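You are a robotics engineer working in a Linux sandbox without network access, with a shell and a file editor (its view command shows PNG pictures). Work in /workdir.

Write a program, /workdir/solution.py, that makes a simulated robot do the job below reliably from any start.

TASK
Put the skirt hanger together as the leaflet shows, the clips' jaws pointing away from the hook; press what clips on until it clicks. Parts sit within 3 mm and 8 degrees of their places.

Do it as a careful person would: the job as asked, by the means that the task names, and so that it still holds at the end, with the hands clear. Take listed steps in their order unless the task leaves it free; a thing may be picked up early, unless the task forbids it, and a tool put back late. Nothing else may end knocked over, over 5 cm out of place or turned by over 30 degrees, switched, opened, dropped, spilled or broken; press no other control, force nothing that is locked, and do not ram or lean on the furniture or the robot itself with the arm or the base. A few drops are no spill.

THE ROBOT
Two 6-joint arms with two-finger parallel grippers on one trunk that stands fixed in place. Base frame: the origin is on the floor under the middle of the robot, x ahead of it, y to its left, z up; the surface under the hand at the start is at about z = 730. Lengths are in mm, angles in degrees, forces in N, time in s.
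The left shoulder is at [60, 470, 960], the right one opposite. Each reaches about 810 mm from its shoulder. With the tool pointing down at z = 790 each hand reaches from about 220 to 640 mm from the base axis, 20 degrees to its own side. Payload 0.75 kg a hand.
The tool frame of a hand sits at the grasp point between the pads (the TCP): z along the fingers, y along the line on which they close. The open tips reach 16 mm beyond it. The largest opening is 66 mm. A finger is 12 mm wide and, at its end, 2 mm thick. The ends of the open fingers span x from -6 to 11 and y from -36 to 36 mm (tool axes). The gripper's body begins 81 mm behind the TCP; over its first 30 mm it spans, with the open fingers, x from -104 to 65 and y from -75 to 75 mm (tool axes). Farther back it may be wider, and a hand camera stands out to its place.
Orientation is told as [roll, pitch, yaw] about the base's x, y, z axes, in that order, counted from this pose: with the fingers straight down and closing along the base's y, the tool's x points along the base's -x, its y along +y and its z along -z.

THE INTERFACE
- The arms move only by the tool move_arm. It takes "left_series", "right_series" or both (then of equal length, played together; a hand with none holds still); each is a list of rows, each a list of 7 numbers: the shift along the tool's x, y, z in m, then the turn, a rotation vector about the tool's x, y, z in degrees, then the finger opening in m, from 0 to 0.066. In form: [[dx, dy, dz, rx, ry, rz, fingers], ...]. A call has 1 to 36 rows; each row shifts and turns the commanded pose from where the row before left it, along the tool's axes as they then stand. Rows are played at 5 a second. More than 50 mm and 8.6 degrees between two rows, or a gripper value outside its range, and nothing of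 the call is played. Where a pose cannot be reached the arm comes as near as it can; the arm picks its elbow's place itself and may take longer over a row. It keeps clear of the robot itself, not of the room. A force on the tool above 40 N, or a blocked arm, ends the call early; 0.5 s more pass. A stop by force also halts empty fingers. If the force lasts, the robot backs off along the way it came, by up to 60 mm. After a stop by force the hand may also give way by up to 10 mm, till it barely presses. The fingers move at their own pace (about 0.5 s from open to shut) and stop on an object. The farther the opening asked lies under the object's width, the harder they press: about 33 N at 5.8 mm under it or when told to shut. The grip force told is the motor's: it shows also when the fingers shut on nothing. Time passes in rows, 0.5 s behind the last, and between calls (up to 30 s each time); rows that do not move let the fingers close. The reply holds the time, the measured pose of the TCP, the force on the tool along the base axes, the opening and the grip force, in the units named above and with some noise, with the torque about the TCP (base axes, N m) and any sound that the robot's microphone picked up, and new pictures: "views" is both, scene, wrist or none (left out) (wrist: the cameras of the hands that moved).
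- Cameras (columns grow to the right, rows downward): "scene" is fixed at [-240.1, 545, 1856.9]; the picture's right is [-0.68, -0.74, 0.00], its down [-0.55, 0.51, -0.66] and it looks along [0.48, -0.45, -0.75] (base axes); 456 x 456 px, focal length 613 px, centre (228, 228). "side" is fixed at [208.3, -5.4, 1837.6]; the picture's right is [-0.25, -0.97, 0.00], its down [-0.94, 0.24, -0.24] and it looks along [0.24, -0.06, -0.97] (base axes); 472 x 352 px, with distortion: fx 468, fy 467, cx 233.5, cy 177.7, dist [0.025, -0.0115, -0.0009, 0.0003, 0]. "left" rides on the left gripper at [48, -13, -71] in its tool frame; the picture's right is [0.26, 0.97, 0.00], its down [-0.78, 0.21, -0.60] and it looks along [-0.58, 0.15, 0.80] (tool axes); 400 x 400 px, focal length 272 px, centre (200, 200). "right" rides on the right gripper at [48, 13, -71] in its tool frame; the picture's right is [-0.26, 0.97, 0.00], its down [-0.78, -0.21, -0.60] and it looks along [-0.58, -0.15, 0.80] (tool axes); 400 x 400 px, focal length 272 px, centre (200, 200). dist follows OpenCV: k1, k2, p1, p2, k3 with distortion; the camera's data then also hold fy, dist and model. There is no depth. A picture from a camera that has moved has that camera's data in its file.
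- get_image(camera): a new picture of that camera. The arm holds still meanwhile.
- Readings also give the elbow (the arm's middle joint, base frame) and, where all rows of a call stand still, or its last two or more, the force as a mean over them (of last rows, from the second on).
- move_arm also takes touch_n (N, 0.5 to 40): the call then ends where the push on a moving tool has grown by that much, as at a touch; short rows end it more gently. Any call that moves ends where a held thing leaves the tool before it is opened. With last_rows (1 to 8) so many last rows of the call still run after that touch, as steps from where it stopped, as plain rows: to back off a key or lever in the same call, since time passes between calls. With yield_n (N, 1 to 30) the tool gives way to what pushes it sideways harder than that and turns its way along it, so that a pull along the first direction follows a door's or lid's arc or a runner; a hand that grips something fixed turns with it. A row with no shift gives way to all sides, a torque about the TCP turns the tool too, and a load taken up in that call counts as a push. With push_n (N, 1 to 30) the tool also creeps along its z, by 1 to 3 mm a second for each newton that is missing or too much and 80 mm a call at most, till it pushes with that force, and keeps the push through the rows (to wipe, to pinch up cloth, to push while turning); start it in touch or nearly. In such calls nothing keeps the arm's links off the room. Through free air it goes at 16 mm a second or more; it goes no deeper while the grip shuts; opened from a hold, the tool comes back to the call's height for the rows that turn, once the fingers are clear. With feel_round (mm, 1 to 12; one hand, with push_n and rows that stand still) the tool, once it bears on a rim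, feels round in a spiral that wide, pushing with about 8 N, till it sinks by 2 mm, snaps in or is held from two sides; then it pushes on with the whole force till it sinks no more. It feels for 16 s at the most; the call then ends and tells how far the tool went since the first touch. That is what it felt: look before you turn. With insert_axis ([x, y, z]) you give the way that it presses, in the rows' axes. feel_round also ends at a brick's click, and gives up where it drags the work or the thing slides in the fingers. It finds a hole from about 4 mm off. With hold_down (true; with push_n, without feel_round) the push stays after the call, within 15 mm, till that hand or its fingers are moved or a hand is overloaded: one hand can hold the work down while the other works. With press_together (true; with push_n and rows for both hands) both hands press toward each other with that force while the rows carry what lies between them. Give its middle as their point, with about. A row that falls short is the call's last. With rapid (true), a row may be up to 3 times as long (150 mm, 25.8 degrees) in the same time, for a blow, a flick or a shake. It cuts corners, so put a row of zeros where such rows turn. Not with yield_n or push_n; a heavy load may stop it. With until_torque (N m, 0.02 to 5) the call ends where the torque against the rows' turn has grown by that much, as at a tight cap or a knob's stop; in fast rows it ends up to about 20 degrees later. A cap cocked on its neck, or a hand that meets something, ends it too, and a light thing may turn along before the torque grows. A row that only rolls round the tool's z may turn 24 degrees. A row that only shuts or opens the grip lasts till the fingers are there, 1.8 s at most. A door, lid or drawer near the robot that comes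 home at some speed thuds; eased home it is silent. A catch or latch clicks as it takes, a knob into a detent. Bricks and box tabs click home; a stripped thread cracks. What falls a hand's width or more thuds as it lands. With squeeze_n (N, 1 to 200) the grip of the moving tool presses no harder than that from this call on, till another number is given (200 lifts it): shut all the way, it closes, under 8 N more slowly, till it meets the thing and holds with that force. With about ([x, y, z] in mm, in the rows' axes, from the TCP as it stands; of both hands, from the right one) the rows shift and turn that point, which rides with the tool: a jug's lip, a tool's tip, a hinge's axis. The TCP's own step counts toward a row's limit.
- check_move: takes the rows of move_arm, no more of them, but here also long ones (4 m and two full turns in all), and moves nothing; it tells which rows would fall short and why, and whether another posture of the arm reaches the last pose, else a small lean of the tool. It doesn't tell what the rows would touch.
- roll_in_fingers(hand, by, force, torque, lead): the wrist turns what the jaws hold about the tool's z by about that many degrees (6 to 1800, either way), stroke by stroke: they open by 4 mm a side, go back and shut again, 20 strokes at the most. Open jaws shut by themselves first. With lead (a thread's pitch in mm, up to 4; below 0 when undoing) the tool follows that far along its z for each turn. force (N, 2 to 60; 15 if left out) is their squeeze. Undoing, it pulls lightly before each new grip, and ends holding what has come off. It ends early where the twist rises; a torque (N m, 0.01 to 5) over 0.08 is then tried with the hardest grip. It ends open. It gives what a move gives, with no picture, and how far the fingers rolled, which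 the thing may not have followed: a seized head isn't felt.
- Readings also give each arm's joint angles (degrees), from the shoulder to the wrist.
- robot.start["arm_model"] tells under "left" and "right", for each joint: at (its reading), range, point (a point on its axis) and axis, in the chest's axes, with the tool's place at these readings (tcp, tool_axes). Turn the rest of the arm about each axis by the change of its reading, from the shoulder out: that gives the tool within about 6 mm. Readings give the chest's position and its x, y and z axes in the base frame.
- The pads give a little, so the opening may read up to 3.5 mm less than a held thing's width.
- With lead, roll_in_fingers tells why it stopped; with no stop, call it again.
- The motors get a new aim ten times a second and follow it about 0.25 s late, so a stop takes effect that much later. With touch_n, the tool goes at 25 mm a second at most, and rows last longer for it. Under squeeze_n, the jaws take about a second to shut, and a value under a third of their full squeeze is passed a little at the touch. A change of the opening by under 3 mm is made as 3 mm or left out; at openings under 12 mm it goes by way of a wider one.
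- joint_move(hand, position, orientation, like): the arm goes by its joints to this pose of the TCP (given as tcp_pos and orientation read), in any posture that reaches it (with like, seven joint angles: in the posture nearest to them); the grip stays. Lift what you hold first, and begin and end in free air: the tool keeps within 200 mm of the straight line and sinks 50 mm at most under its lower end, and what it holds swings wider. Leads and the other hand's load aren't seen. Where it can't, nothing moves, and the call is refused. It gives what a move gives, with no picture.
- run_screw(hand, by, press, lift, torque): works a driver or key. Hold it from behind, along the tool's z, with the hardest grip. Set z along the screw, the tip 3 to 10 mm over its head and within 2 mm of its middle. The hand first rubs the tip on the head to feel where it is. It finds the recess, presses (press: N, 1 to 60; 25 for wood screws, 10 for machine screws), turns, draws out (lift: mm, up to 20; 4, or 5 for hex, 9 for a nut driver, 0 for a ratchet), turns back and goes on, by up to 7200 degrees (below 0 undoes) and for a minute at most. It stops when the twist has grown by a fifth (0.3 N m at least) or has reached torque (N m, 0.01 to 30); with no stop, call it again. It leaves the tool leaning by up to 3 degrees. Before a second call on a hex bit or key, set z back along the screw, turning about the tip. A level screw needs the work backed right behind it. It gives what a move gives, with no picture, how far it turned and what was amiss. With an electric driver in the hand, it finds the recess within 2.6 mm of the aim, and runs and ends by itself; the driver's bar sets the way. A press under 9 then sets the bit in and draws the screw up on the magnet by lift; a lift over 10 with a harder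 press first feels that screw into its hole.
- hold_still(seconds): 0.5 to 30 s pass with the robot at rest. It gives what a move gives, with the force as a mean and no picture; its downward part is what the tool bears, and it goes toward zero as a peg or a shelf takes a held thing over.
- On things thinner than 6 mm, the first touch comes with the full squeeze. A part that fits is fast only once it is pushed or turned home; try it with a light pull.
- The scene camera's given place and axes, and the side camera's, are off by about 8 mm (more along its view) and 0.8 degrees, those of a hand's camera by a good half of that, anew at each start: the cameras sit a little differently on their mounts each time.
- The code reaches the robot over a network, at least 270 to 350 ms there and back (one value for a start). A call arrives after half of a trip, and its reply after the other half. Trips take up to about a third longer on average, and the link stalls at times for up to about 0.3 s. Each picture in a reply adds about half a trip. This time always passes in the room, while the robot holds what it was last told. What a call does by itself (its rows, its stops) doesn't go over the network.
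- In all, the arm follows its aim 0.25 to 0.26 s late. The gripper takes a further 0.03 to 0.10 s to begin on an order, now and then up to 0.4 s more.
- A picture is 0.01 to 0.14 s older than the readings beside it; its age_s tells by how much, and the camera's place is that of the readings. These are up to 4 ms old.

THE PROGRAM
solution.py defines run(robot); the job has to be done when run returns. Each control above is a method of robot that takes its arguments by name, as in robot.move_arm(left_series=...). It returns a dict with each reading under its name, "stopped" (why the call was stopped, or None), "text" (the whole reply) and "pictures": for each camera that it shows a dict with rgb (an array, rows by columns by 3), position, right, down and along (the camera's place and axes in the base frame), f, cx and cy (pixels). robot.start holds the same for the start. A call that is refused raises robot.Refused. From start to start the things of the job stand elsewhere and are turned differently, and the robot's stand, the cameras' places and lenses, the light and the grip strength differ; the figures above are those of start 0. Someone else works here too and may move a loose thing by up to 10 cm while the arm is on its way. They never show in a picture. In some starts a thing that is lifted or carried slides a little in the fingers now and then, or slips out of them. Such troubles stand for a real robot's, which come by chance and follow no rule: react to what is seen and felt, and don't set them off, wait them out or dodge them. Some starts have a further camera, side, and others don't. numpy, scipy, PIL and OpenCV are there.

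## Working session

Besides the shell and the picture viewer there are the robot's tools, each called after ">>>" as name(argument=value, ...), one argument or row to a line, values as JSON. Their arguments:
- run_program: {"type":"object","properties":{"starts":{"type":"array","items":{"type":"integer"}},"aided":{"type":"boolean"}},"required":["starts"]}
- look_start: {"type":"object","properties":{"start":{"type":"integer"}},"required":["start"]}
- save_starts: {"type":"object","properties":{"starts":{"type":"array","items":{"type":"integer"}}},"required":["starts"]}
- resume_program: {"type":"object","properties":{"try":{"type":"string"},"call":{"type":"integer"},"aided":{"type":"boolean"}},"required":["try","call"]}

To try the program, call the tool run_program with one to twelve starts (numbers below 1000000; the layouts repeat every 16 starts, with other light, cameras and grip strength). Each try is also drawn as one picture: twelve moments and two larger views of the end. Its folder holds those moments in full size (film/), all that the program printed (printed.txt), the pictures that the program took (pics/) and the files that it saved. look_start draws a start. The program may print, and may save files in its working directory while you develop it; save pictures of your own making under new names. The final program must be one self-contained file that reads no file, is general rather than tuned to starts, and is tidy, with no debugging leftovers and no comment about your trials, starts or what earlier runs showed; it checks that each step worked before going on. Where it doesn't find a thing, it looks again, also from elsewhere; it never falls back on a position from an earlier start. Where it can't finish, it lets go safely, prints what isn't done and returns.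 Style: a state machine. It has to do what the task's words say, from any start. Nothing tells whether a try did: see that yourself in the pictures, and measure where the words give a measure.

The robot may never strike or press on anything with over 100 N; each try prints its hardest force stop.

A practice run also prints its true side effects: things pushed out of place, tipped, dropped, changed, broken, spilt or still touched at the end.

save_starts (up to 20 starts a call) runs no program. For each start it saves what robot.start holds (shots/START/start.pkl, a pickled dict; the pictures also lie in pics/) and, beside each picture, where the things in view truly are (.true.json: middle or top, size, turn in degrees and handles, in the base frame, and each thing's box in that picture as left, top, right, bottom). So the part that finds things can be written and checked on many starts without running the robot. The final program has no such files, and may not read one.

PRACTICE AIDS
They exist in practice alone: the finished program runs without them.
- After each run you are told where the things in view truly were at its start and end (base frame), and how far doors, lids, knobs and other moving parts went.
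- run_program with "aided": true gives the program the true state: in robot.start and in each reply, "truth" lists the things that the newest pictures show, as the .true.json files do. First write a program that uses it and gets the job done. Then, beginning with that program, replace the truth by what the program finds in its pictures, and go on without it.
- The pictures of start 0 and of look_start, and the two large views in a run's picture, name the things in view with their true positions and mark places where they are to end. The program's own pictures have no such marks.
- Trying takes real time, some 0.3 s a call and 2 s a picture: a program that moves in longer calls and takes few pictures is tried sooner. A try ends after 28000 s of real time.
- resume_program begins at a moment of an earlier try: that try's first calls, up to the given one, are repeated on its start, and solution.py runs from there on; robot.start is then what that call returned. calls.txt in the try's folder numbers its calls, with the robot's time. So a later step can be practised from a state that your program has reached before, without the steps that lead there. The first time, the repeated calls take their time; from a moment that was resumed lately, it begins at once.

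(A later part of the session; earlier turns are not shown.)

```bash
cd /workdir && wc -l src/*.py tools/*.py && cat src/a_geom.py src/b_shapes.py
```

```text
   102 src/a_geom.py
   111 src/b_shapes.py
   107 src/c_parts.py
   253 src/d_vision.py
   324 src/e_arm.py
   246 src/f_bench.py
   290 src/g_work.py
   424 src/h_job.py
    54 tools/base.py
    16 tools/bias.py
    51 tools/clipfit.py
    91 tools/dev.py
     9 tools/ed.py
    63 tools/geo.py
  1857 tools/lib.py
    17 tools/mont.py
    11 tools/offline.py
    33 tools/partfit.py
    32 tools/see.py
    27 tools/sum.py
   126 tools/vis0.py
  4244 total
"""Put the skirt hanger together as its leaflet shows.

Lengths are in mm, angles in degrees; a pose is a 4 x 4 matrix in the base frame.
"""
from collections import namedtuple
from contextlib import suppress
from itertools import product

import cv2
import numpy as np

# ---------------------------------------------------------------------------- geometry

UP = np.array([0.0, 0.0, 1.0])
HAND_DOWN = np.diag([-1.0, 1.0, -1.0])


def unit(v):
    return v / np.maximum(np.linalg.norm(v, axis=-1, keepdims=True), 1e-12)


def ramp(x, low, high):
    """0 at low, 1 at high, constant beyond them."""
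    return np.clip((x - low) / (high - low), 0, 1)


def wrap(angle, period=360):
    return (angle + period / 2) % period - period / 2


def rot(vector):
    """The rotation matrix of a rotation vector."""
    return cv2.Rodrigues(np.radians(np.asarray(vector, float)))[0]


def rotvec(R):
    """The rotation vector of a rotation matrix."""
    axis = np.array([R[2, 1] - R[1, 2], R[0, 2] - R[2, 0], R[1, 0] - R[0, 1]]) / 2
    sine, cosine = np.linalg.norm(axis), (np.trace(R) - 1) / 2
    if cosine < -0.999:
        return np.degrees(cv2.Rodrigues(np.ascontiguousarray(R))[0].ravel())
    return np.degrees(np.arctan2(sine, cosine)) * unit(axis)


def pose(place=(0, 0, 0), R=np.eye(3)):
    T = np.eye(4)
    T[:3, :3], T[:3, 3] = R, place
    return T


def flat(x, y, z, yaw=0.0):
    return pose((x, y, z), rot((0, 0, yaw)))


def twist(six):
    return pose(six[:3], rot(six[3:]))


def untwist(T):
    return np.r_[T[:3, 3], rotvec(T[:3, :3])]


def inv(T):
    return pose(-T[:3, :3].T @ T[:3, 3], T[:3, :3].T)


def act(T, points):
    return np.asarray(points, float) @ T[:3, :3].T + T[:3, 3]


def raised(T, height):
    return pose((0, 0, height)) @ T


def yaw_of(T):
    return np.degrees(np.arctan2(T[1, 0] - T[0, 1], T[0, 0] + T[1, 1]))


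def tilt_of(T):
    return np.degrees(np.arccos(np.clip(T[2, 2], -1, 1)))


def levelled(T, z):
    return flat(T[0, 3], T[1, 3], z, yaw_of(T))


def righting(T, direction):
    """The smallest turn, as a rotation vector, that makes a direction of a pose point up."""
    direction = T[:3, :3] @ direction
    return np.degrees(np.arccos(np.clip(direction[2], -1, 1))) * unit(np.cross(direction, UP))


def apart(A, B):
    """The distance of two poses as seen from above."""
    return np.linalg.norm(A[:2, 3] - B[:2, 3])


def hand(yaw, lean=0.0):
    """Tool axes with the fingers down, turned by yaw; lean swings the tips away from the camera."""
    return rot((0, 0, yaw)) @ rot((0, -lean, 0)) @ HAND_DOWN


# ---------------------------------------------------------------------------- shapes

WOOD, STEEL, PIN, BROWN, PINK, LABEL, YELLOW, DARK, RIB, HOLE, FINGER, GREEN = range(12)


def rectangle(x0, x1, y0, y1):
    return np.array([(x0, y0), (x1, y0), (x1, y1), (x0, y1)], float)


def arc(x, y, radius, count, start=0, stop=360):
    a = np.radians(np.linspace(start, stop, count, endpoint=stop - start != 360))
    radius = radius * 2 / (1 + np.cos((a[1] - a[0]) / 2))
    return np.c_[x + radius * np.cos(a), y + radius * np.sin(a)]


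class Shape:
    """A rigid thing: points on its edges, which are sought in pictures, and convex blocks, which hide."""

    def __init__(self, step=2.0):
        self.step, self.rows, self.blocks = step, [], []

    def edge(self, a, b, face1, face2, stuff, radius=0.0, crisp=False):
        """An edge between two faces; a crisp one shows even where both faces do."""
        a, b = np.asarray(a, float), np.asarray(b, float)
        length = np.linalg.norm(b - a)
        count = max(1, round(length / self.step))
        for f in (np.arange(count) + 0.5) / count:
            self.rows.append([*(a + f * (b - a)), *((b - a) / length), *face1, *face2,
                              radius, crisp, stuff, length / count])

    def wall(self, line, z0, z1, stuff, radius=0.0, crisp=False, closed=True, rim_only=False):
        """An upright wall along a line that has the material on its left."""
        ahead = unit(np.roll(line, -1, 0) - line)
        if not closed:
            ahead[-1] = ahead[-2]
        out = np.c_[ahead[:, 1], -ahead[:, 0], np.zeros(len(line))]
        before = np.roll(out, 1, 0)
        core = np.c_[line, np.zeros(len(line))] - radius * (out + before) / (1.001 + (out * before).sum(1))[:, None]
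        low, high = UP * (z0 + radius), UP * (z1 - radius)
        for i in range(len(line) if closed else len(line) - 1):
            a, b = core[i], core[(i + 1) % len(line)]
            self.edge(a + high, b + high, UP, out[i], stuff, radius, crisp or rim_only)
            if not rim_only:
                self.edge(a + low, b + low, -UP, out[i], stuff, radius)
                if closed or i:
                    self.edge(a + low, a + high, before[i], out[i], stuff, radius)

    def block(self, outline, z0, z1, stuff):
        ahead = unit(np.roll(outline, -1, 0) - outline)
        out = np.c_[ahead[:, 1], -ahead[:, 0], np.zeros(len(outline))]
        corners = np.array([(x, y, z) for x, y in outline for z in (z0, z1)])
        self.blocks.append((np.vstack([out, UP, -UP]), np.r_[(out[:, :2] * outline).sum(1), z1, -z0], stuff, corners))

    def prism(self, outline, z0, z1, stuff, **style):
        self.wall(outline, z0, z1, stuff, **style)
        self.block(outline, z0, z1, stuff)

    def hole(self, x, y, radius, z):
        self.wall(arc(x, y, radius, 20)[::-1], 0, z, HOLE, rim_only=True)

    def add(self, other, T, edges=True):
        """Take in another shape at the pose T."""
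        rows = np.array(other.rows, float)
        rows[:, :12] = (rows[:, :12].reshape(-1, 3) @ T[:3, :3].T).reshape(-1, 12)
        rows[:, :3] += T[:3, 3]
        self.rows += rows.tolist() if edges else []
        for normals, offsets, stuff, corners in other.blocks:
            normals = normals @ T[:3, :3].T
            self.blocks.append((normals, offsets + normals @ T[:3, 3], stuff, act(T, corners)))
        return self.done()

    def done(self):
        rows = np.array(self.rows, float)
        self.points, self.along, self.face1, self.face2 = (rows[:, i:i + 3] for i in (0, 3, 6, 9))
        self.radius, self.crisp, self.length = rows[:, 12], rows[:, 13] > 0, rows[:, 15]
        self.stuff = rows[:, 14].astype(int)
        self.corners = np.vstack([corners for *_, corners in self.blocks] or self.points)
        self.size = np.ptp(self.corners, axis=0)
        self.centre = self.corners.min(0) + self.size / 2
        return self

    def heights(self, T):
        """How high the lowest and the highest corner are at the pose T."""
        z = act(T, self.corners)[:, 2]
        return z.min(), z.max()

    def contour(self, eye):
        """Edge points as seen from eye, their outward sense, and which are outline and which crease."""
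        sight = unit(eye - self.points)
        shows1, shows2 = (self.face1 * sight).sum(1) > 0, (self.face2 * sight).sum(1) > 0
        outline, crease = shows1 != shows2, shows1 & shows2 & self.crisp
        both = self.face1 + self.face2
        out = unit(np.cross(self.along, sight))
        out *= np.sign((out * np.where(outline[:, None], both, self.face2 - self.face1)).sum(1) + 1e-9)[:, None]
        points = self.points + self.radius[:, None] * np.where(outline[:, None], out, unit(both))
        return points, out, outline, crease

    def hides(self, eye, points, backed_by=None):
        """Which points lie behind a block, or in front of a block of the stuff backed_by."""
        hidden = np.zeros(len(points), bool)
        rays = points - eye
        reach = 1 - 1 / np.linalg.norm(rays, axis=1)
        for normals, offsets, stuff, _ in self.blocks:
            slope = normals @ rays.T
            t = (offsets - normals @ eye)[:, None] / np.where(np.abs(slope) < 1e-9, 1e-9, slope)
            enter, leave = np.where(slope < 0, t, -1e9).max(0), np.where(slope >= 0, t, 1e9).min(0)
            limit = reach if backed_by is None else np.where(backed_by == stuff, 9, reach)
            hidden |= (enter < leave) & (leave > 0) & (enter < limit)
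        return hidden
```

```bash
cd /workdir && cat src/c_parts.py src/d_vision.py
```

```text
# Each part's origin is the middle of its underside. The frame's +y points to the hook.
TABLE, TRAY = 730.0, 735.0
LEG_X, RAIL_Y, BAR_YS, CLIP_X, HOOK_PIN_X = 135.0, 86.0, (36.0, -24.0, -84.0), 75.0, 16.0


def frame_shape():
    s = Shape(2.5)
    s.prism(rectangle(-146, 146, 73.5, 98.5), 0, 7.8, WOOD, radius=1)
    for k in (-1, 1):
        s.prism(rectangle(k * LEG_X - 8.8, k * LEG_X + 8.8, -97.8, 74.5), 0, 7.6, WOOD, radius=1)
        for x, y, top in [(LEG_X, y, 20.7) for y in BAR_YS] + [(LEG_X, RAIL_Y, 15.6), (HOOK_PIN_X, RAIL_Y, 21.2)]:
            s.prism(arc(k * x, y, 2.9, 12), 7.8, top - 1.6, PIN)
            s.wall(arc(k * x, y, 1.9, 10), 0, top, STEEL, rim_only=True)
    return s.done()


def bar_shape():
    s = Shape()
    s.prism(rectangle(-144, 144, -5.9, 5.9), 0, 5.4, STEEL, rim_only=True)
    for k in (-1, 1):
        s.edge((k * 144, -5.9, 0), (k * 144, 5.9, 0), -UP, (k, 0, 0), STEEL)
    for k in (-1, 1):
        s.hole(k * LEG_X, 0, 3.5, 5.4)
        for x in (60.3, 89.7):
            s.prism(rectangle(k * x - 1.4, k * x + 1.4, -5.9, 5.9), 5.4, 8.2, RIB)
    return s.done()


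def strip_shape():
    s = Shape()
    s.prism(rectangle(-9, 9, -74, 74), 0, 8.8, BROWN, crisp=True)
    for y in (-60, 0, 60):
        s.hole(0, y, 3.25, 8.8)
    return s.done()


def clip_shape():
    """A wedge with the jaws at its thin end (-y) and the slot for the bar under its thick end."""
    profile = np.array([(-22.6, 0), (4.1, 0), (4.1, 10.1), (16.9, 10.1), (16.9, 0), (24.4, 0), (24.4, 18.7),
                        (17, 18.6), (-22.6, 11), (-5, 10.1), (24.4, 10.1), (4.1, 16.1), (-5, 14.4)])
    body, spring = Shape(1.5), Shape(1.5)
    body.wall(profile[:9], -11.8, 11.8, PINK, radius=0.7)
    for corners in ([0, 1, 11, 8], [4, 5, 6, 7], [9, 10, 6, 7, 12]):
        body.block(profile[corners], -11.8, 11.8, PINK)
    spring.wall(rectangle(-3.05, 3.05, -13.5, 12.6), 0, 0, LABEL, rim_only=True)
    return Shape().add(body, pose(R=np.eye(3)[[2, 0, 1]])).add(spring, twist((0, 0, 15.6, 10.5, 0, 0)))


def hook_shape():
    s = Shape(1.5)
    s.prism(rectangle(-26.9, 26.9, -53.8, -32.1), 0, 7, DARK, crisp=True)
    s.prism(rectangle(-4.8, 4.8, -33, 5), 0.5, 7.5, DARK, crisp=True)
    for k in (-1, 1):
        s.hole(k * HOOK_PIN_X, -43, 3.7, 7)
    outer, inner = arc(0.4, 28.3, 27.2, 30, -75, 195), arc(0.4, 28.3, 18.9, 30, -75, 195)
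    s.wall(outer, 0.5, 7.5, DARK, crisp=True, closed=False)
    s.wall(inner[::-1], 0.5, 7.5, DARK, crisp=True, closed=False)
    for i in range(0, 27, 3):
        s.block(np.array([inner[i], outer[i], outer[i + 3], inner[i + 3]]), 0.5, 7.5, DARK)
    return s.done()


def plate_shape():
    s = Shape(1.5)
    s.prism(rectangle(-35.9, 35.9, -11.9, 11.9), 0, 8.6, BROWN, crisp=True)
    for k in (-1, 1):
        s.hole(k * HOOK_PIN_X, 0, 3.35, 8.6)
    return s.done()


def marker_shape():
    s = Shape(1.2)
    s.prism(rectangle(-12.85, 12.85, -10.9, 10.9), 11.8, 16.8, YELLOW, crisp=True)
    s.prism(rectangle(-12.85, -5.9, -10.9, 10.9), 0, 12.3, YELLOW)
    s.prism(rectangle(5.9, 12.85, -10.9, 10.9), 0, 12.3, YELLOW)
    return s.done()


def cap_shape():
    s = Shape(1.2)
    s.prism(arc(0, 0, 10.85, 40), 0, 14, DARK, radius=1)
    return s.done()


def finger_shape(opening):
    """The outline of both fingers in the tool frame."""
    s = Shape()
    for k in (-1, 1):
        def at(x, y, z):
            return x, k * (y + opening / 2), z
        inward, near = np.array([0, -k, 0.0]), np.array([1.0, 0, 0])
        s.edge(at(0.5, 0, 15.7), at(7.2, 0, 15.7), inward, inward, FINGER, crisp=True)
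        s.edge(at(-2.1, 0.27, 13), at(-17.6, 4.55, -30), inward, inward, FINGER, crisp=True)
        s.edge(at(9.4, 3.6, 12.1), at(15.86, 17.7, -20), near, near, FINGER, crisp=True)
    s.done()
    s.contour = lambda eye: (s.points, s.face1, s.crisp, ~s.crisp)
    return s


FINGER_PIECES = ([(-1.1, 0, 15.7), (8.7, 0, 15.7), (8.7, 2.1, 15.7), (-1.1, 2.1, 15.7), (-28, 7.4, -59),
                  (16, 17, -20), (16, 3, -21), (18, 26, -37)],
                 [(-18, 6, -30), (19, 5, -25), (12, 28, -28), (30, 6, -52), (27, 58, -64), (-24, 7, -67),
                  (-20, 60, -65)])
SHAPES = {"frame": frame_shape(), "bar": bar_shape(), "strip": strip_shape(), "clip": clip_shape(),
          "hook": hook_shape(), "plate": plate_shape(), "marker": marker_shape(), "cap": cap_shape()}


# ---------------------------------------------------------------------------- vision

Fit = namedtuple("Fit", "pose seen share information")


def tones(rgb, white):
    """Red against green, green against blue and brightness, all as logarithms against the table's."""
    t = np.log(rgb + 6) - white
    return t[..., 0] - t[..., 1], t[..., 1] - t[..., 2], t.mean(-1)


def table_white(rgb):
    """The table's colour: the bright, nearly grey part of a picture of it."""
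    t = np.log(cv2.GaussianBlur(rgb[:230].astype(np.float32), (0, 0), 1) + 6)
    a, b, light = t[..., 0] - t[..., 1], t[..., 1] - t[..., 2], t.mean(-1)
    grey = (np.abs(a - 0.06) < 0.12) & (np.abs(b - 0.11) < 0.16) & (light > np.percentile(light, 30))
    return np.median(t[grey] if grey.sum() > 2000 else t.reshape(-1, 3), axis=0)


def likeness(tone, stuff):
    """How much colours look like a stuff, from 0 to 1."""
    a, b, light = tone
    grey = ramp(np.abs(a), 0.2, 0.1) * ramp(b, 0.24, 0.12)
    if stuff == WOOD:
        return ramp(b + 0.5 * a, 0.14, 0.28) * ramp(a, 0.0, 0.08) * ramp(b, 0.8, 0.65)
    if stuff == BROWN:
        return ramp(a - 0.6 * b, 0.02, 0.1) * ramp(a, 0.05, 0.13) * ramp(b, -0.08, -0.01)
    if stuff == PINK:
        return ramp(a - b, 0.15, 0.4) * ramp(b, 0.08, 0.0)
    if stuff == YELLOW:
        return ramp(b, 0.45, 0.7)
    if stuff == GREEN:
        return ramp(a, -0.1, -0.2)
    if stuff == DARK:
        return grey * ramp(light, -0.15, -0.45)
    return grey


def contrast(inner, outer, stuff):
    """How much a change from the inner to the outer colour looks like the outline of a stuff."""
    darker = outer[2] - inner[2]
    change = np.sqrt(darker ** 2 + 4 * (inner[0] - outer[0]) ** 2 + 4 * (inner[1] - outer[1]) ** 2)
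    if stuff == STEEL:
        return ramp(change, 0.04, 0.3) * (0.3 + 0.7 * likeness(inner, STEEL))
    if stuff == HOLE:
        return np.maximum(ramp(-darker, 0.1, 0.5), 0.6 * ramp(change, 0.05, 0.4))
    if stuff in (RIB, FINGER):
        return ramp(darker, 0.15, 0.6)
    if stuff == PIN:
        return np.maximum(ramp(outer[0] + outer[1] - inner[0] - inner[1], 0.05, 0.2), ramp(darker, 0.3, 0.8))
    if stuff == LABEL:
        return np.clip(likeness(outer, PINK) - likeness(inner, PINK), 0, 1)
    gate = np.clip(likeness(inner, stuff) - likeness(outer, stuff), 0, 1)
    if stuff in (DARK, BROWN):
        gate = np.maximum(gate, 0.7 * ramp(darker, 0.15, 0.6) * ramp(inner[2], -0.2, -0.6))
    return gate


class View:
    """A hand camera's picture, with the camera's pose as the calibrated arm gives it."""

    def __init__(self, picture, camera, white):
        self.rgb = cv2.GaussianBlur(picture["rgb"].astype(np.float32), (0, 0), 0.6)
        self.f, self.centre = picture["f"], np.array([picture["cx"], picture["cy"]]) - 0.5
        self.camera, self.white = camera, white
        self.size = np.array(self.rgb.shape[1::-1])
        self.blind = np.zeros(self.rgb.shape[:2], np.uint8)

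    def pixels(self, points):
        """Where points, given in the camera's frame, lie in the picture."""
        return points[..., :2] / np.maximum(points[..., 2:], 1) * self.f + self.centre

    def covered(self, bodies, margin):
        """The pixels that convex bodies, given by their corners, cover or come near."""
        mask = np.zeros(self.rgb.shape[:2], np.uint8)
        for corners in bodies:
            uv = self.pixels(act(inv(self.camera), corners))
            cv2.fillConvexPoly(mask, cv2.convexHull(np.clip(uv, -2e4, 2e4).astype(np.int32)), 1)
        return cv2.dilate(mask, cv2.getStructuringElement(cv2.MORPH_ELLIPSE, (2 * margin + 1,) * 2))

    def mask_fingers(self, tool, opening):
        self.blind = self.covered([act(tool, (np.array(piece) + (0, opening / 2, 0)) * (1, k, 1))
                                   for k, piece in product((-1, 1), FINGER_PIECES)], 4)

    def looks_like(self, stuff):
        """How much each pixel looks like a stuff. Steel is as grey as the table, but gleams."""
        tone = tones(self.rgb, self.white)
        gleam = cv2.morphologyEx(tone[2].astype(np.float32), cv2.MORPH_TOPHAT, np.ones((19, 19), np.uint8))
        return likeness(tone, stuff) * (ramp(gleam, 0.05, 0.2) if stuff == STEEL else 1)

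    def sample(self, image, uv, border=cv2.BORDER_REPLICATE):
        uv = uv.astype(np.float32)
        return cv2.remap(image, uv[..., 0], uv[..., 1], cv2.INTER_LINEAR, borderMode=border)

    def shows(self, points):
        """Which points, given in the camera's frame, lie in the picture and clear of the fingers."""
        uv = self.pixels(points)
        inside = (points[..., 2] > 20) & (uv > 2).all(-1) & (uv < self.size - 3).all(-1)
        u, v = np.moveaxis(np.clip(uv, 0, self.size - 1).round().astype(int), -1, 0)
        return inside & (self.blind[v, u] == 0)

    def visible(self, shape, T, others):
        """The shape's edge points that should show, with their normals in the picture and their weights."""
        M = inv(self.camera) @ T
        eye = inv(M)[:3, 3]
        points, out, outline, crease = shape.contour(eye)
        i = np.flatnonzero((outline | crease) & self.shows(act(M, points)))
        pixel = act(M, points[i])[:, 2:] / self.f
        beside = out[i] * pixel * 2.5
        lost = shape.hides(eye, points[i] + unit(eye - points[i]) * (1 + shape.radius[i, None]))
        lost |= outline[i] & shape.hides(eye, points[i] + beside, np.where(shape.crisp[i], -1, shape.stuff[i]))
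        for other, where in others:
            A = inv(where) @ T
            for side in (beside, -beside):
                lost |= other.hides(act(A, eye), act(A, points[i] + side))
        i = i[~lost]
        uv = self.pixels(act(M, points[i]))
        run = (self.pixels(act(M, points[i] + 0.1 * shape.along[i])) - uv) * 10
        normal = unit(run)[:, ::-1] * (1, -1)
        normal *= np.sign((normal * (self.pixels(act(M, points[i] + 0.1 * out[i])) - uv)).sum(1))[:, None]
        weight = np.minimum(np.linalg.norm(run, axis=1) * shape.length[i] / 3, 1.5)
        return i, uv, normal, weight, crease[i]

    def profiles(self, uv, normal, stuff, crease, span):
        """Along each normal: offsets, how much each looks like the edge, and the edge's exact offset."""
        offsets = np.arange(-span - 3, span + 3.01, 0.5)
        grid = uv[:, None] + normal[:, None] * offsets[None, :, None]
        run = normal[:, None, ::-1] * (1, -1)
        rgb = sum(self.sample(self.rgb, grid + k * run) for k in (-1, 0, 1)) / 3
        tone = np.array(tones(rgb, self.white))
        inner, outer = np.roll(tone, 4, 2), np.roll(tone, -4, 2)
        gate = np.zeros(rgb.shape[:2])
        for s in np.unique(stuff):
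            gate[stuff == s] = contrast(inner[:, stuff == s], outer[:, stuff == s], s)
        fold = crease & np.isin(stuff, (BROWN, DARK, YELLOW))
        fall = inner[2, fold] - outer[2, fold]
        gate[fold] = np.maximum(ramp(fall, 0.05, 0.4), 0.4 * ramp(-fall, 0.05, 0.4))
        slope = np.linalg.norm(np.roll(rgb, -1, 1) - np.roll(rgb, 1, 1), axis=-1)
        before, after = np.roll(slope, 1, 1), np.roll(slope, -1, 1)
        free = (self.sample(self.blind, grid) == 0) & (grid > 0).all(-1) & (grid < self.size - 1).all(-1)
        score = gate * slope / (slope + 6) * ((slope >= before) & (slope > after) & free & (np.abs(offsets) <= span))
        exact = offsets + 0.25 * (before - after) / np.minimum(before - 2 * slope + after, -1e-6)
        return offsets, score, exact

    def motion(self, points, normal, pivot):
        """Pixels that edge points (camera frame) move along their normals per mm and degree about the pivot."""
        P = inv(self.camera) @ pivot
        g = np.c_[normal, -(normal * points[:, :2]).sum(1) / points[:, 2]] * self.f / points[:, 2:]
        return np.c_[g @ P[:3, :3], np.radians(np.cross(points - P[:3, 3], g)) @ P[:3, :3]]

    def search(self, J, weight, offsets, score, sigma, x):
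        """The twist that lays the most edge points on edges, by ever finer random search."""
        random = np.random.default_rng(0)
        rows = np.arange(len(J))[::max(1, len(J) // 250)]
        J, weight, score = J[rows], weight[rows], score[rows].astype(np.float32)
        reach = np.sqrt(((J * sigma) ** 2).sum(1)).mean()
        tries = random.normal(size=(2500, 6)) * sigma * 1.3
        tries[0] = 0
        for spread in (0.35, 0.2, 0.1, 0.05, 0.025):
            width = max(0.8, reach * spread)
            blurred = cv2.GaussianBlur(score, (0, 0), sigmaX=2 * width, sigmaY=0.01) * 5 * width
            index = np.clip(((tries @ J.T - offsets[0]) * 2).round().astype(int), 0, len(offsets) - 1)
            merit = np.minimum(blurred, 1)[np.arange(len(J)), index] @ weight / weight.sum()
            merit -= 0.008 * (((tries + x) / sigma) ** 2).sum(1)
            best = tries[np.argsort(-merit)[:25]]
            mixed = best[random.integers(25, size=(3, 1000))]
            tries = np.vstack([best, mixed[0] + 0.5 * (mixed[1] - mixed[2])
                               + random.normal(size=(1000, 6)) * sigma * spread * random.random((1000, 1))])
        return best[0]

    def fit(self, shape, guess, sigma, pivot=None, others=()):
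        """The shape's pose. The guess is off by about sigma (3 shifts, 3 turns) in the axes of the pivot."""
        sigma = np.asarray(sigma, float)
        pivot = pose(guess[:3, 3]) if pivot is None else pivot
        T, information = guess, np.zeros((6, 6))
        for span in (None, 5, 3, 2):
            i, uv, normal, weight, crease = self.visible(shape, T, others)
            if weight.sum() < 6:
                return Fit(T, weight.sum(), 0.0, information)

            def state():
                M = inv(self.camera) @ T
                points = act(M, shape.contour(inv(M)[:3, 3])[0][i])
                return (((self.pixels(points) - uv) * normal).sum(1), self.motion(points, normal, pivot),
                        untwist(inv(pivot) @ T @ inv(guess) @ pivot))

            if span is None:
                _, J, x = state()
                reach = np.clip(round(3 * np.percentile(np.sqrt(((J * sigma) ** 2).sum(1)), 80)), 4, 60)
                offsets, score, _ = self.profiles(uv, normal, shape.stuff[i], crease, reach)
                T = pivot @ twist(self.search(J, weight, offsets, score, sigma, x)) @ inv(pivot) @ T
                continue
            offsets, score, exact = self.profiles(uv, normal, shape.stuff[i], crease, span)
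            pick = (np.arange(len(i)), (score * np.exp(-0.5 * (offsets / (0.6 * span)) ** 2)).argmax(1))
            found, trust = exact[pick], ramp(score[pick], 0.05, 0.4)
            for scale in (span / 2.5, span / 4, span / 5):
                moved, J, x = state()
                miss = moved - found
                w = weight * trust / (1 + (miss / scale) ** 2) ** 2 / 0.6 ** 2
                information = J.T @ (J * w[:, None])
                step = np.linalg.solve(information + np.diag(sigma ** -2), -J.T @ (w * miss) - x / sigma ** 2)
                T = pivot @ twist(step) @ inv(pivot) @ T
        share = weight @ (trust * ramp(np.abs(state()[0] - found), 1.5, 0.7)) / weight.sum()
        return Fit(T, weight.sum(), share, information)


class Plan:
    """A map of the table from above, made of views."""
    CELL = 2.0
    X, Y = np.meshgrid(np.arange(150, 760, CELL), np.arange(-760, 560, CELL))

    def __init__(self, views):
        self.views = views

    def layer(self, stuff, z, known=()):
        """For each cell at height z: 1 if it looks like the stuff, -1 if not or if it is known, 0 if it is not seen."""
        total, weights = np.zeros(self.X.shape), np.full(self.X.shape, 1e-4)
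        for view in self.views:
            points = act(inv(view.camera), np.dstack([self.X, self.Y, np.full(self.X.shape, z)]))
            steep = (view.camera[2, 3] - z) / np.linalg.norm(points, axis=-1)
            weight = view.shows(points) * steep ** 8 * (steep > 0.5)
            like = (view.looks_like(stuff) * (1 - view.covered(known, 1))).astype(np.float32)
            total += weight * (2 * view.sample(like, view.pixels(points)) - 1)
            weights += weight
        return (total / weights).astype(np.float32)

    def spot(self, shape, stuff, z, top, period=360, count=1, area=True, known=()):
        """The best flat poses of a shape lying at height z, each with a score of at most 1."""
        layer = self.layer(stuff, z + top, known)
        blocks = [corners[:, :2] for _, _, made_of, corners in shape.blocks if made_of == stuff]
        half = int(max(np.linalg.norm(b, axis=1).max() for b in blocks) / self.CELL) + 9
        padded = np.pad(layer, half)
        best, turn = np.full(layer.shape, -9.0), np.zeros(layer.shape)
        for yaw in np.arange(0, period, min(10, 200 / half)):
            body = np.zeros((2 * half + 1,) * 2, np.uint8)
            for b in blocks:
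                corners = b @ rot((0, 0, yaw))[:2, :2].T / self.CELL + half
                cv2.fillConvexPoly(body, cv2.convexHull((corners * 16).round().astype(np.int32)), 1, shift=4)
            gap = cv2.distanceTransform(1 - body, cv2.DIST_L2, 3)
            around = (gap > 2) & (gap < 6.5)
            stencil = (body / body.sum() - around / around.sum()) / 2
            score = cv2.matchTemplate(padded, stencil.astype(np.float32), cv2.TM_CCORR)
            turn[score > best], best = yaw, np.maximum(best, score)
        found, best, extent = [], np.where(area, best, -9), np.abs(np.vstack(blocks)).max(0)
        for _ in range(count):
            cell = np.unravel_index(best.argmax(), best.shape)
            T = flat(self.X[cell], self.Y[cell], z, turn[cell])
            found.append((best[cell], T))
            local = np.abs(act(inv(T), np.dstack([self.X, self.Y, 0 * self.X]))[..., :2])
            best[(local < np.maximum(extent + 9, 1.6 * extent)).all(-1)] = -9
        return found
```

```bash
cd /workdir && cat src/e_arm.py
```

```text
# ---------------------------------------------------------------------------- arms

JOINTS = [0, 1, 3, 4, 5, 6]
OPEN = 66.0
CLEAR = TABLE + 75  # the empty hand travels at this height
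LOW = TABLE + 38  # what it carries stays above this height
TRUNK_FRONT = 188.0
HAND_HULL = np.array([(65, 0, -90), (12, 77, -90), (12, -77, -90), (-14, 77, -90), (-14, -77, -90), (-104, 20, -105),
                      (-104, -20, -105), (0, 45, 0), (0, -45, 0)])
TIP = np.array([3.8, 0.0, 15.7])


def pinch(point, yaw, lean=0.0):
    """The tool's pose that brings the middle of the fingers' ends to a point."""
    return pose(point, hand(yaw, lean)) @ pose(-TIP)


def euler(angles):
    return rot((0, 0, angles[2])) @ rot((0, angles[1], 0)) @ rot((angles[0], 0, 0)) @ HAND_DOWN


def euler_of(R):
    R = R @ HAND_DOWN
    return [float(a) for a in np.degrees([np.arctan2(R[2, 1], R[2, 2]), -np.arcsin(R[2, 0]),
                                          np.arctan2(R[1, 0], R[0, 0])])]


class Chain:
    """An arm's kinematics as its motors read it."""

    def __init__(self, model, chest):
        self.at, self.limits = np.array(model["at"])[JOINTS], np.array(model["range"])[JOINTS]
        self.points = act(chest, np.array(model["point"])[JOINTS])
        self.axes = unit(np.array(model["axis"])[JOINTS]) @ chest[:3, :3].T
        u, _, v = np.linalg.svd(np.array(model["tool_axes"]).T)
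        self.tool = chest @ pose(model["tcp"], u @ v)

    def forward(self, q, jacobian=False):
        """The tool's pose, and how it shifts (mm) and turns (degrees) per degree of each joint."""
        R, t, points, axes = np.eye(3), np.zeros(3), [], []
        for point, axis, angle in zip(self.points, self.axes, q - self.at):
            points.append(R @ point + t)
            axes.append(R @ axis)
            turn = rot(axes[-1] * angle)
            R, t = turn @ R, turn @ (t - points[-1]) + points[-1]
        T = pose(t, R) @ self.tool
        if not jacobian:
            return T
        return T, np.vstack([np.radians(np.cross(axes, T[:3, 3] - points)).T, np.transpose(axes)])

    def inverse(self, goal, q):
        """Joint angles near q that give the goal, or None."""
        scale = np.array([1, 1, 1, 3.5, 3.5, 3.5])
        for _ in range(25):
            T, J = self.forward(q, True)
            miss = np.r_[goal[:3, 3] - T[:3, 3], rotvec(goal[:3, :3] @ T[:3, :3].T)] * scale
            if np.linalg.norm(miss) < 0.02:
                return q
            J = J * scale[:, None]
            step = np.linalg.solve(J.T @ J + 0.003 * np.eye(6), J.T @ miss)
            q = q + step * min(1, 25 / np.abs(step).max())
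        return None

    def solve(self, goal):
        """Joint angles for the goal with the elbow up and the wrist unflipped, or None."""
        wrist = act(goal, (0, 0, -200)) - self.points[1]
        distance, across = np.linalg.norm(wrist), np.linalg.norm(wrist[:2])
        if not 230 < distance < 592:
            return None
        bend = np.degrees(np.arccos(distance / 606))
        slope = np.degrees(np.arctan2(wrist[2], across))
        bearing = np.degrees(np.arctan2(wrist[1], wrist[0]))
        q = np.array([bearing * self.axes[0, 2], 78.7 - slope - bend, 11.3 + 2 * bend, 0, 90 + slope - bend, 0])
        rest = rotvec(self.forward(q)[:3, :3].T @ goal[:3, :3])[2]
        q[5] = rest * np.sign(self.axes[5] @ self.tool[:3, 2])
        q = self.inverse(goal, q)
        if q is not None:
            q[5] = wrap(q[5])
        return q

    def margin(self, q):
        """Degrees to the nearest joint limit, to a straight elbow or to a straight wrist."""
        return min((q - self.limits[:, 0]).min(), (self.limits[:, 1] - q).min(), q[2] - 33, q[4] - 8)


class Setback(Exception):
    """A move was stopped, or is out of reach."""


class Arm:
    """An arm that is commanded in true poses: it makes up for its readings' errors and for its joints' friction."""
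    SLACK = np.array([0.35, 0.6, 0.45, 0.2, 0.15, 0.25])
    SAG = np.array([0.0, 0.7, 0.3, 0.0, 0.05, 0.0])
    GRAIN = np.array([0.04, 0.06, 0.08, 0.2, 0.2, 0.2])
    STIFFNESS = np.array([0.75, 4.0, 3.4, 0.18, 0.65, 0.18])  # N m per degree

    def __init__(self, robot, name):
        self.robot, self.name, start = robot, name, robot.start
        self.side = 1 if name == "left" else -1
        self.chain = Chain(start["arm_model"][name], pose(start["chest position"], np.array(start["chest axes"]).T))
        self.error = np.zeros(13)
        self.drawn_mount = pose((48, -12.7 * self.side, -71.1),
                                rot((-31.18, -24.0, 72.42) if name == "left" else (-25.7, -33.39, 100.81)))
        self.mount, self.mount_fits = self.drawn_mount, []
        self.white = table_white(start["pictures"][name]["rgb"])
        self.opening, self.hang, self.heard = OPEN, None, ""
        self.berth, self.wall, self.leaflet = 380.0 * self.side, -np.inf, (np.inf, 0.0)
        self.sag, self.slack = self.SAG, self.SLACK
        self.read(start)
        self.command = self.q

    def read(self, reply):
        self.reply = reply
        self.measured = pose(reply[self.name + "_tcp_pos"], euler(reply[self.name + "_orientation"]))
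        q = np.array(reply[self.name + "_joint angles"])[JOINTS]
        exact = self.chain.inverse(self.measured, q)
        self.q = q if exact is None else exact
        self.width = reply[self.name + "_grip_width"]
        self.force = np.array(reply[self.name + "_ft_force"])
        self.heard += str(reply.get("heard", ""))

    def true_pose(self, q, error=None):
        error = self.error if error is None else error
        return pose(error[6:9]) @ self.chain.forward(q + error[:6])

    def camera_pose(self, q, error=None):
        error = self.error if error is None else error
        slide = unit(self.mount[:3, 3] - TIP) * error[12]
        return self.true_pose(q, error) @ pose(slide, rot(error[9:12])) @ self.mount

    @property
    def tool(self):
        return self.true_pose(self.q)

    @property
    def laden(self):
        return self.hang is not None

    def collides(self, tool):
        """Tells whether the hand would meet the table, the wall on the right or the leaning leaflet."""
        x, y, z = act(tool, HAND_HULL).T
        return (z[:-2].min() < TABLE + 27 or y.min() < self.wall
                or ((x - 0.47 * (z - TABLE) > self.leaflet[0]) & (y > self.leaflet[1])).any())

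    def joints(self, goal, near=None, margin=1.5):
        """The readings at which the tool truly has the goal pose, or None if it is out of reach."""
        if self.collides(goal):
            return None
        goal = pose(-self.error[6:9]) @ goal
        q = self.chain.solve(goal) if near is None else self.chain.inverse(goal, near + self.error[:6])
        if q is None or self.chain.margin(q - self.error[:6]) < margin:
            return None
        q = q - self.error[:6]
        x, _, z = act(self.chain.forward(q), HAND_HULL).T
        return None if ((z < 930) & (x < TRUNK_FRONT)).any() else q

    def line(self, begin, goal, step=35.0, level=False):
        """Joint angles along a straight line, one set a row, or None. If level, what is held does not tilt on the way."""
        end = self.joints(goal)
        if end is None:
            return None
        origin = self.true_pose(begin)
        turn = np.abs(end - begin)[[0, 3, 4, 5]].sum()
        count = int(max(np.linalg.norm((goal - origin)[:3, 3]) / step, turn / 7.5)) + 1
        parts = np.arange(1, count + 1) / count
        axes = [self.true_pose(begin + f * (end - begin))[:3, :3] for f in parts]
        if level:
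            swing = sum(yaw_of(b @ a.T) for a, b in zip([origin[:3, :3]] + axes, axes))
            swing += wrap(yaw_of(goal @ inv(origin)) - swing)
            rest = rotvec(origin[:3, :3].T @ rot(-UP * swing) @ goal[:3, :3])
            axes = [rot(UP * swing * f) @ origin[:3, :3] @ rot(rest * f) for f in parts]
        line = [begin]
        for f, R in zip(parts, axes):
            near = line[-1] if level else begin + f * (end - begin)
            q = self.joints(pose(origin[:3, 3] + f * (goal - origin)[:3, 3], R), near, 0)
            strays = q is None or np.abs(q - near).max() > 20
            if strays and level:
                return None
            line.append(near if strays else q)
        return line[1:]

    def aims(self, path):
        """The commands that make the joints follow a path despite their friction, and each joint's last sense."""
        aims, q, aim, sense = [], self.q, self.command, np.zeros(6)
        for goal in path:
            moves = np.abs(goal - q) > self.GRAIN
            sense = np.where(moves, np.sign(goal - q), sense)
            aim = np.where(sense == 0, aim, goal - self.sag + sense * self.slack)
            q = np.where(moves, goal, q)
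            aims.append(aim)
        return aims, sense

    def play(self, aims, rest=1, look=False, **options):
        """Send joint commands as rows, and then rest rows that stand still."""
        rows, reached, q = [], [], self.command
        for aim in list(aims) + [None] * rest:
            aim = q if aim is None else aim
            row = untwist(inv(self.chain.forward(q)) @ self.chain.forward(aim))
            parts = int(max(np.linalg.norm(row[:3]) / 45, np.linalg.norm(row[3:]) / 8)) + 1
            for f in np.arange(1, parts + 1) / parts:
                reached.append(q + f * (aim - q))
            q = aim
        for a, b in zip([self.command] + reached, reached):
            row = untwist(inv(self.chain.forward(a)) @ self.chain.forward(b))
            rows.append([*(row[:3] / 1000).tolist(), *row[3:].tolist(), self.opening / 1000])
        for first in range(0, len(rows), 36):
            last = min(first + 36, len(rows))
            if look and last == len(rows):
                options["views"] = "wrist"
            self.read(self.robot.move_arm(**{self.name + "_series": rows[first:last]}, **options))
            self.command = reached[last - 1]
            if self.reply["stopped"] or any("out of reach" in key for key in self.reply):
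                self.resume()
                raise Setback

    def resume(self):
        """Command the arm to where it is, so that its command is known."""
        aim = self.q - self.sag
        T = self.chain.forward(aim)
        self.read(self.robot.joint_move(hand=self.name, position=T[:3, 3].tolist(), orientation=euler_of(T[:3, :3]),
                                        like=np.insert(aim, 2, 0).tolist()))
        self.command = aim

    def go(self, *goals, step=35.0, free=True, **options):
        """Go through the goals. In free air, what the joints fall short by tells how they sag and rub."""
        path = [self.q]
        for goal in goals:
            line = self.line(path[-1], goal, step, self.laden)
            if line is None:
                raise Setback
            path += line
        aims, sense = self.aims(path[1:])
        self.play(aims, **options)
        if free:
            miss = np.clip(self.q - path[-1], -1, 1) * np.abs(sense)
            self.sag = self.sag + 0.5 * miss
            self.slack = np.clip(self.slack - 0.3 * sense * miss, 0.3 * self.SLACK, 2.5 * self.SLACK)

    def is_at(self, goal, within):
        return np.linalg.norm((self.tool - goal)[:3, 3] * (1, 1, 0.8)) < within

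    def settle(self, goal, within):
        """Go to a goal in free air, and again while the hand has come to rest too far off it."""
        for _ in range(3):
            self.go(goal, step=8)
            if self.is_at(goal, within):
                break

    def descend(self, goal, height):
        """Come down to the goal from so high above it, between the planes of the pads."""
        for _ in range(3):
            self.settle(pose(unit(UP - goal[:3, 1] * goal[2, 1]) * height) @ goal, 1.5)
            self.go(goal, step=6, free=False)
            if self.is_at(goal, 2):
                break
        if self.tool[2, 3] > goal[2, 3] + 3:
            raise Setback

    def lift(self, height, **options):
        self.go(raised(self.tool, height), step=6, free=False, **options)

    def bear_down(self, force):
        """Press straight down by so many newtons more, or less."""
        lever = np.degrees(self.chain.forward(self.q, True)[1][2]) / 1000
        steps = int(abs(force) / 3) + 1
        self.play([self.command - lever * force / self.STIFFNESS * (k + 1) / steps for k in range(steps)], 2)

    def grip(self, opening, **options):
        self.opening = float(np.clip(opening, 0, OPEN))
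        self.play([], rest=3, **options)

    def travel(self, goal, **options):
        """Go to the goal by a way that stays above everything on the table."""
        if goal is None:
            raise Setback
        here, level = self.tool, LOW + self.hang if self.laden else CLEAR
        stops = [raised(T, level - T[2, 3]) for T in (here, goal) if T[2, 3] < level - 2]
        self.go(*(stops if apart(here, goal) > 15 else []), goal, **options)

    def park(self):
        """Make way for the other arm."""
        goal = pose((300, 380 * self.side, 930), hand(-20 * self.side))
        if self.laden:
            goal = pose((380, self.berth, LOW + self.hang + 3), self.tool[:3, :3])
        if apart(self.tool, goal) > 25:
            self.travel(goal)

    def over(self, point, yaw, height, lean=0.0):
        """A pose in reach that points the fingers at a place from some way off, as upright as may be."""
        across = unit(np.cross(point - self.chain.points[1], UP))
        for tilt in (0, 10, 20, 30, -10, 40):
            R = rot(across * tilt) @ hand(yaw, lean)
            T = pose(point - R[:, 2] * height, R)
            if self.joints(T) is not None and self.joints(raised(T, max(0, CLEAR - T[2, 3]))) is not None:
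                return T
        return None

    def bearing(self, point):
        """The yaw at which the hand is not twisted when it is over a point."""
        return np.degrees(np.arctan2(*(point - self.chain.points[1])[1::-1]))

    def look(self):
        self.play([], look=True)

    def picture(self):
        if self.name not in self.reply.get("pictures", {}):
            self.look()
        return self.reply["pictures"][self.name]

    def view(self):
        """What the hand's camera sees now."""
        view = View(self.picture(), self.camera_pose(self.q), self.white)
        view.mask_fingers(self.tool, self.width)
        return view

    def find_mount(self):
        """Find how the camera sits on the hand, from the open fingers in its picture."""
        view = View(self.picture(), np.eye(4), self.white)
        fit = view.fit(finger_shape(self.width), inv(self.drawn_mount), (3.2, 3.2, 6, 0.35, 0.35, 0.35), np.eye(4))
        if fit.share > 0.75:
            self.mount_fits.append(untwist(fit.pose @ self.drawn_mount))
            self.mount = self.drawn_mount @ inv(twist(np.median(self.mount_fits, axis=0)))
```

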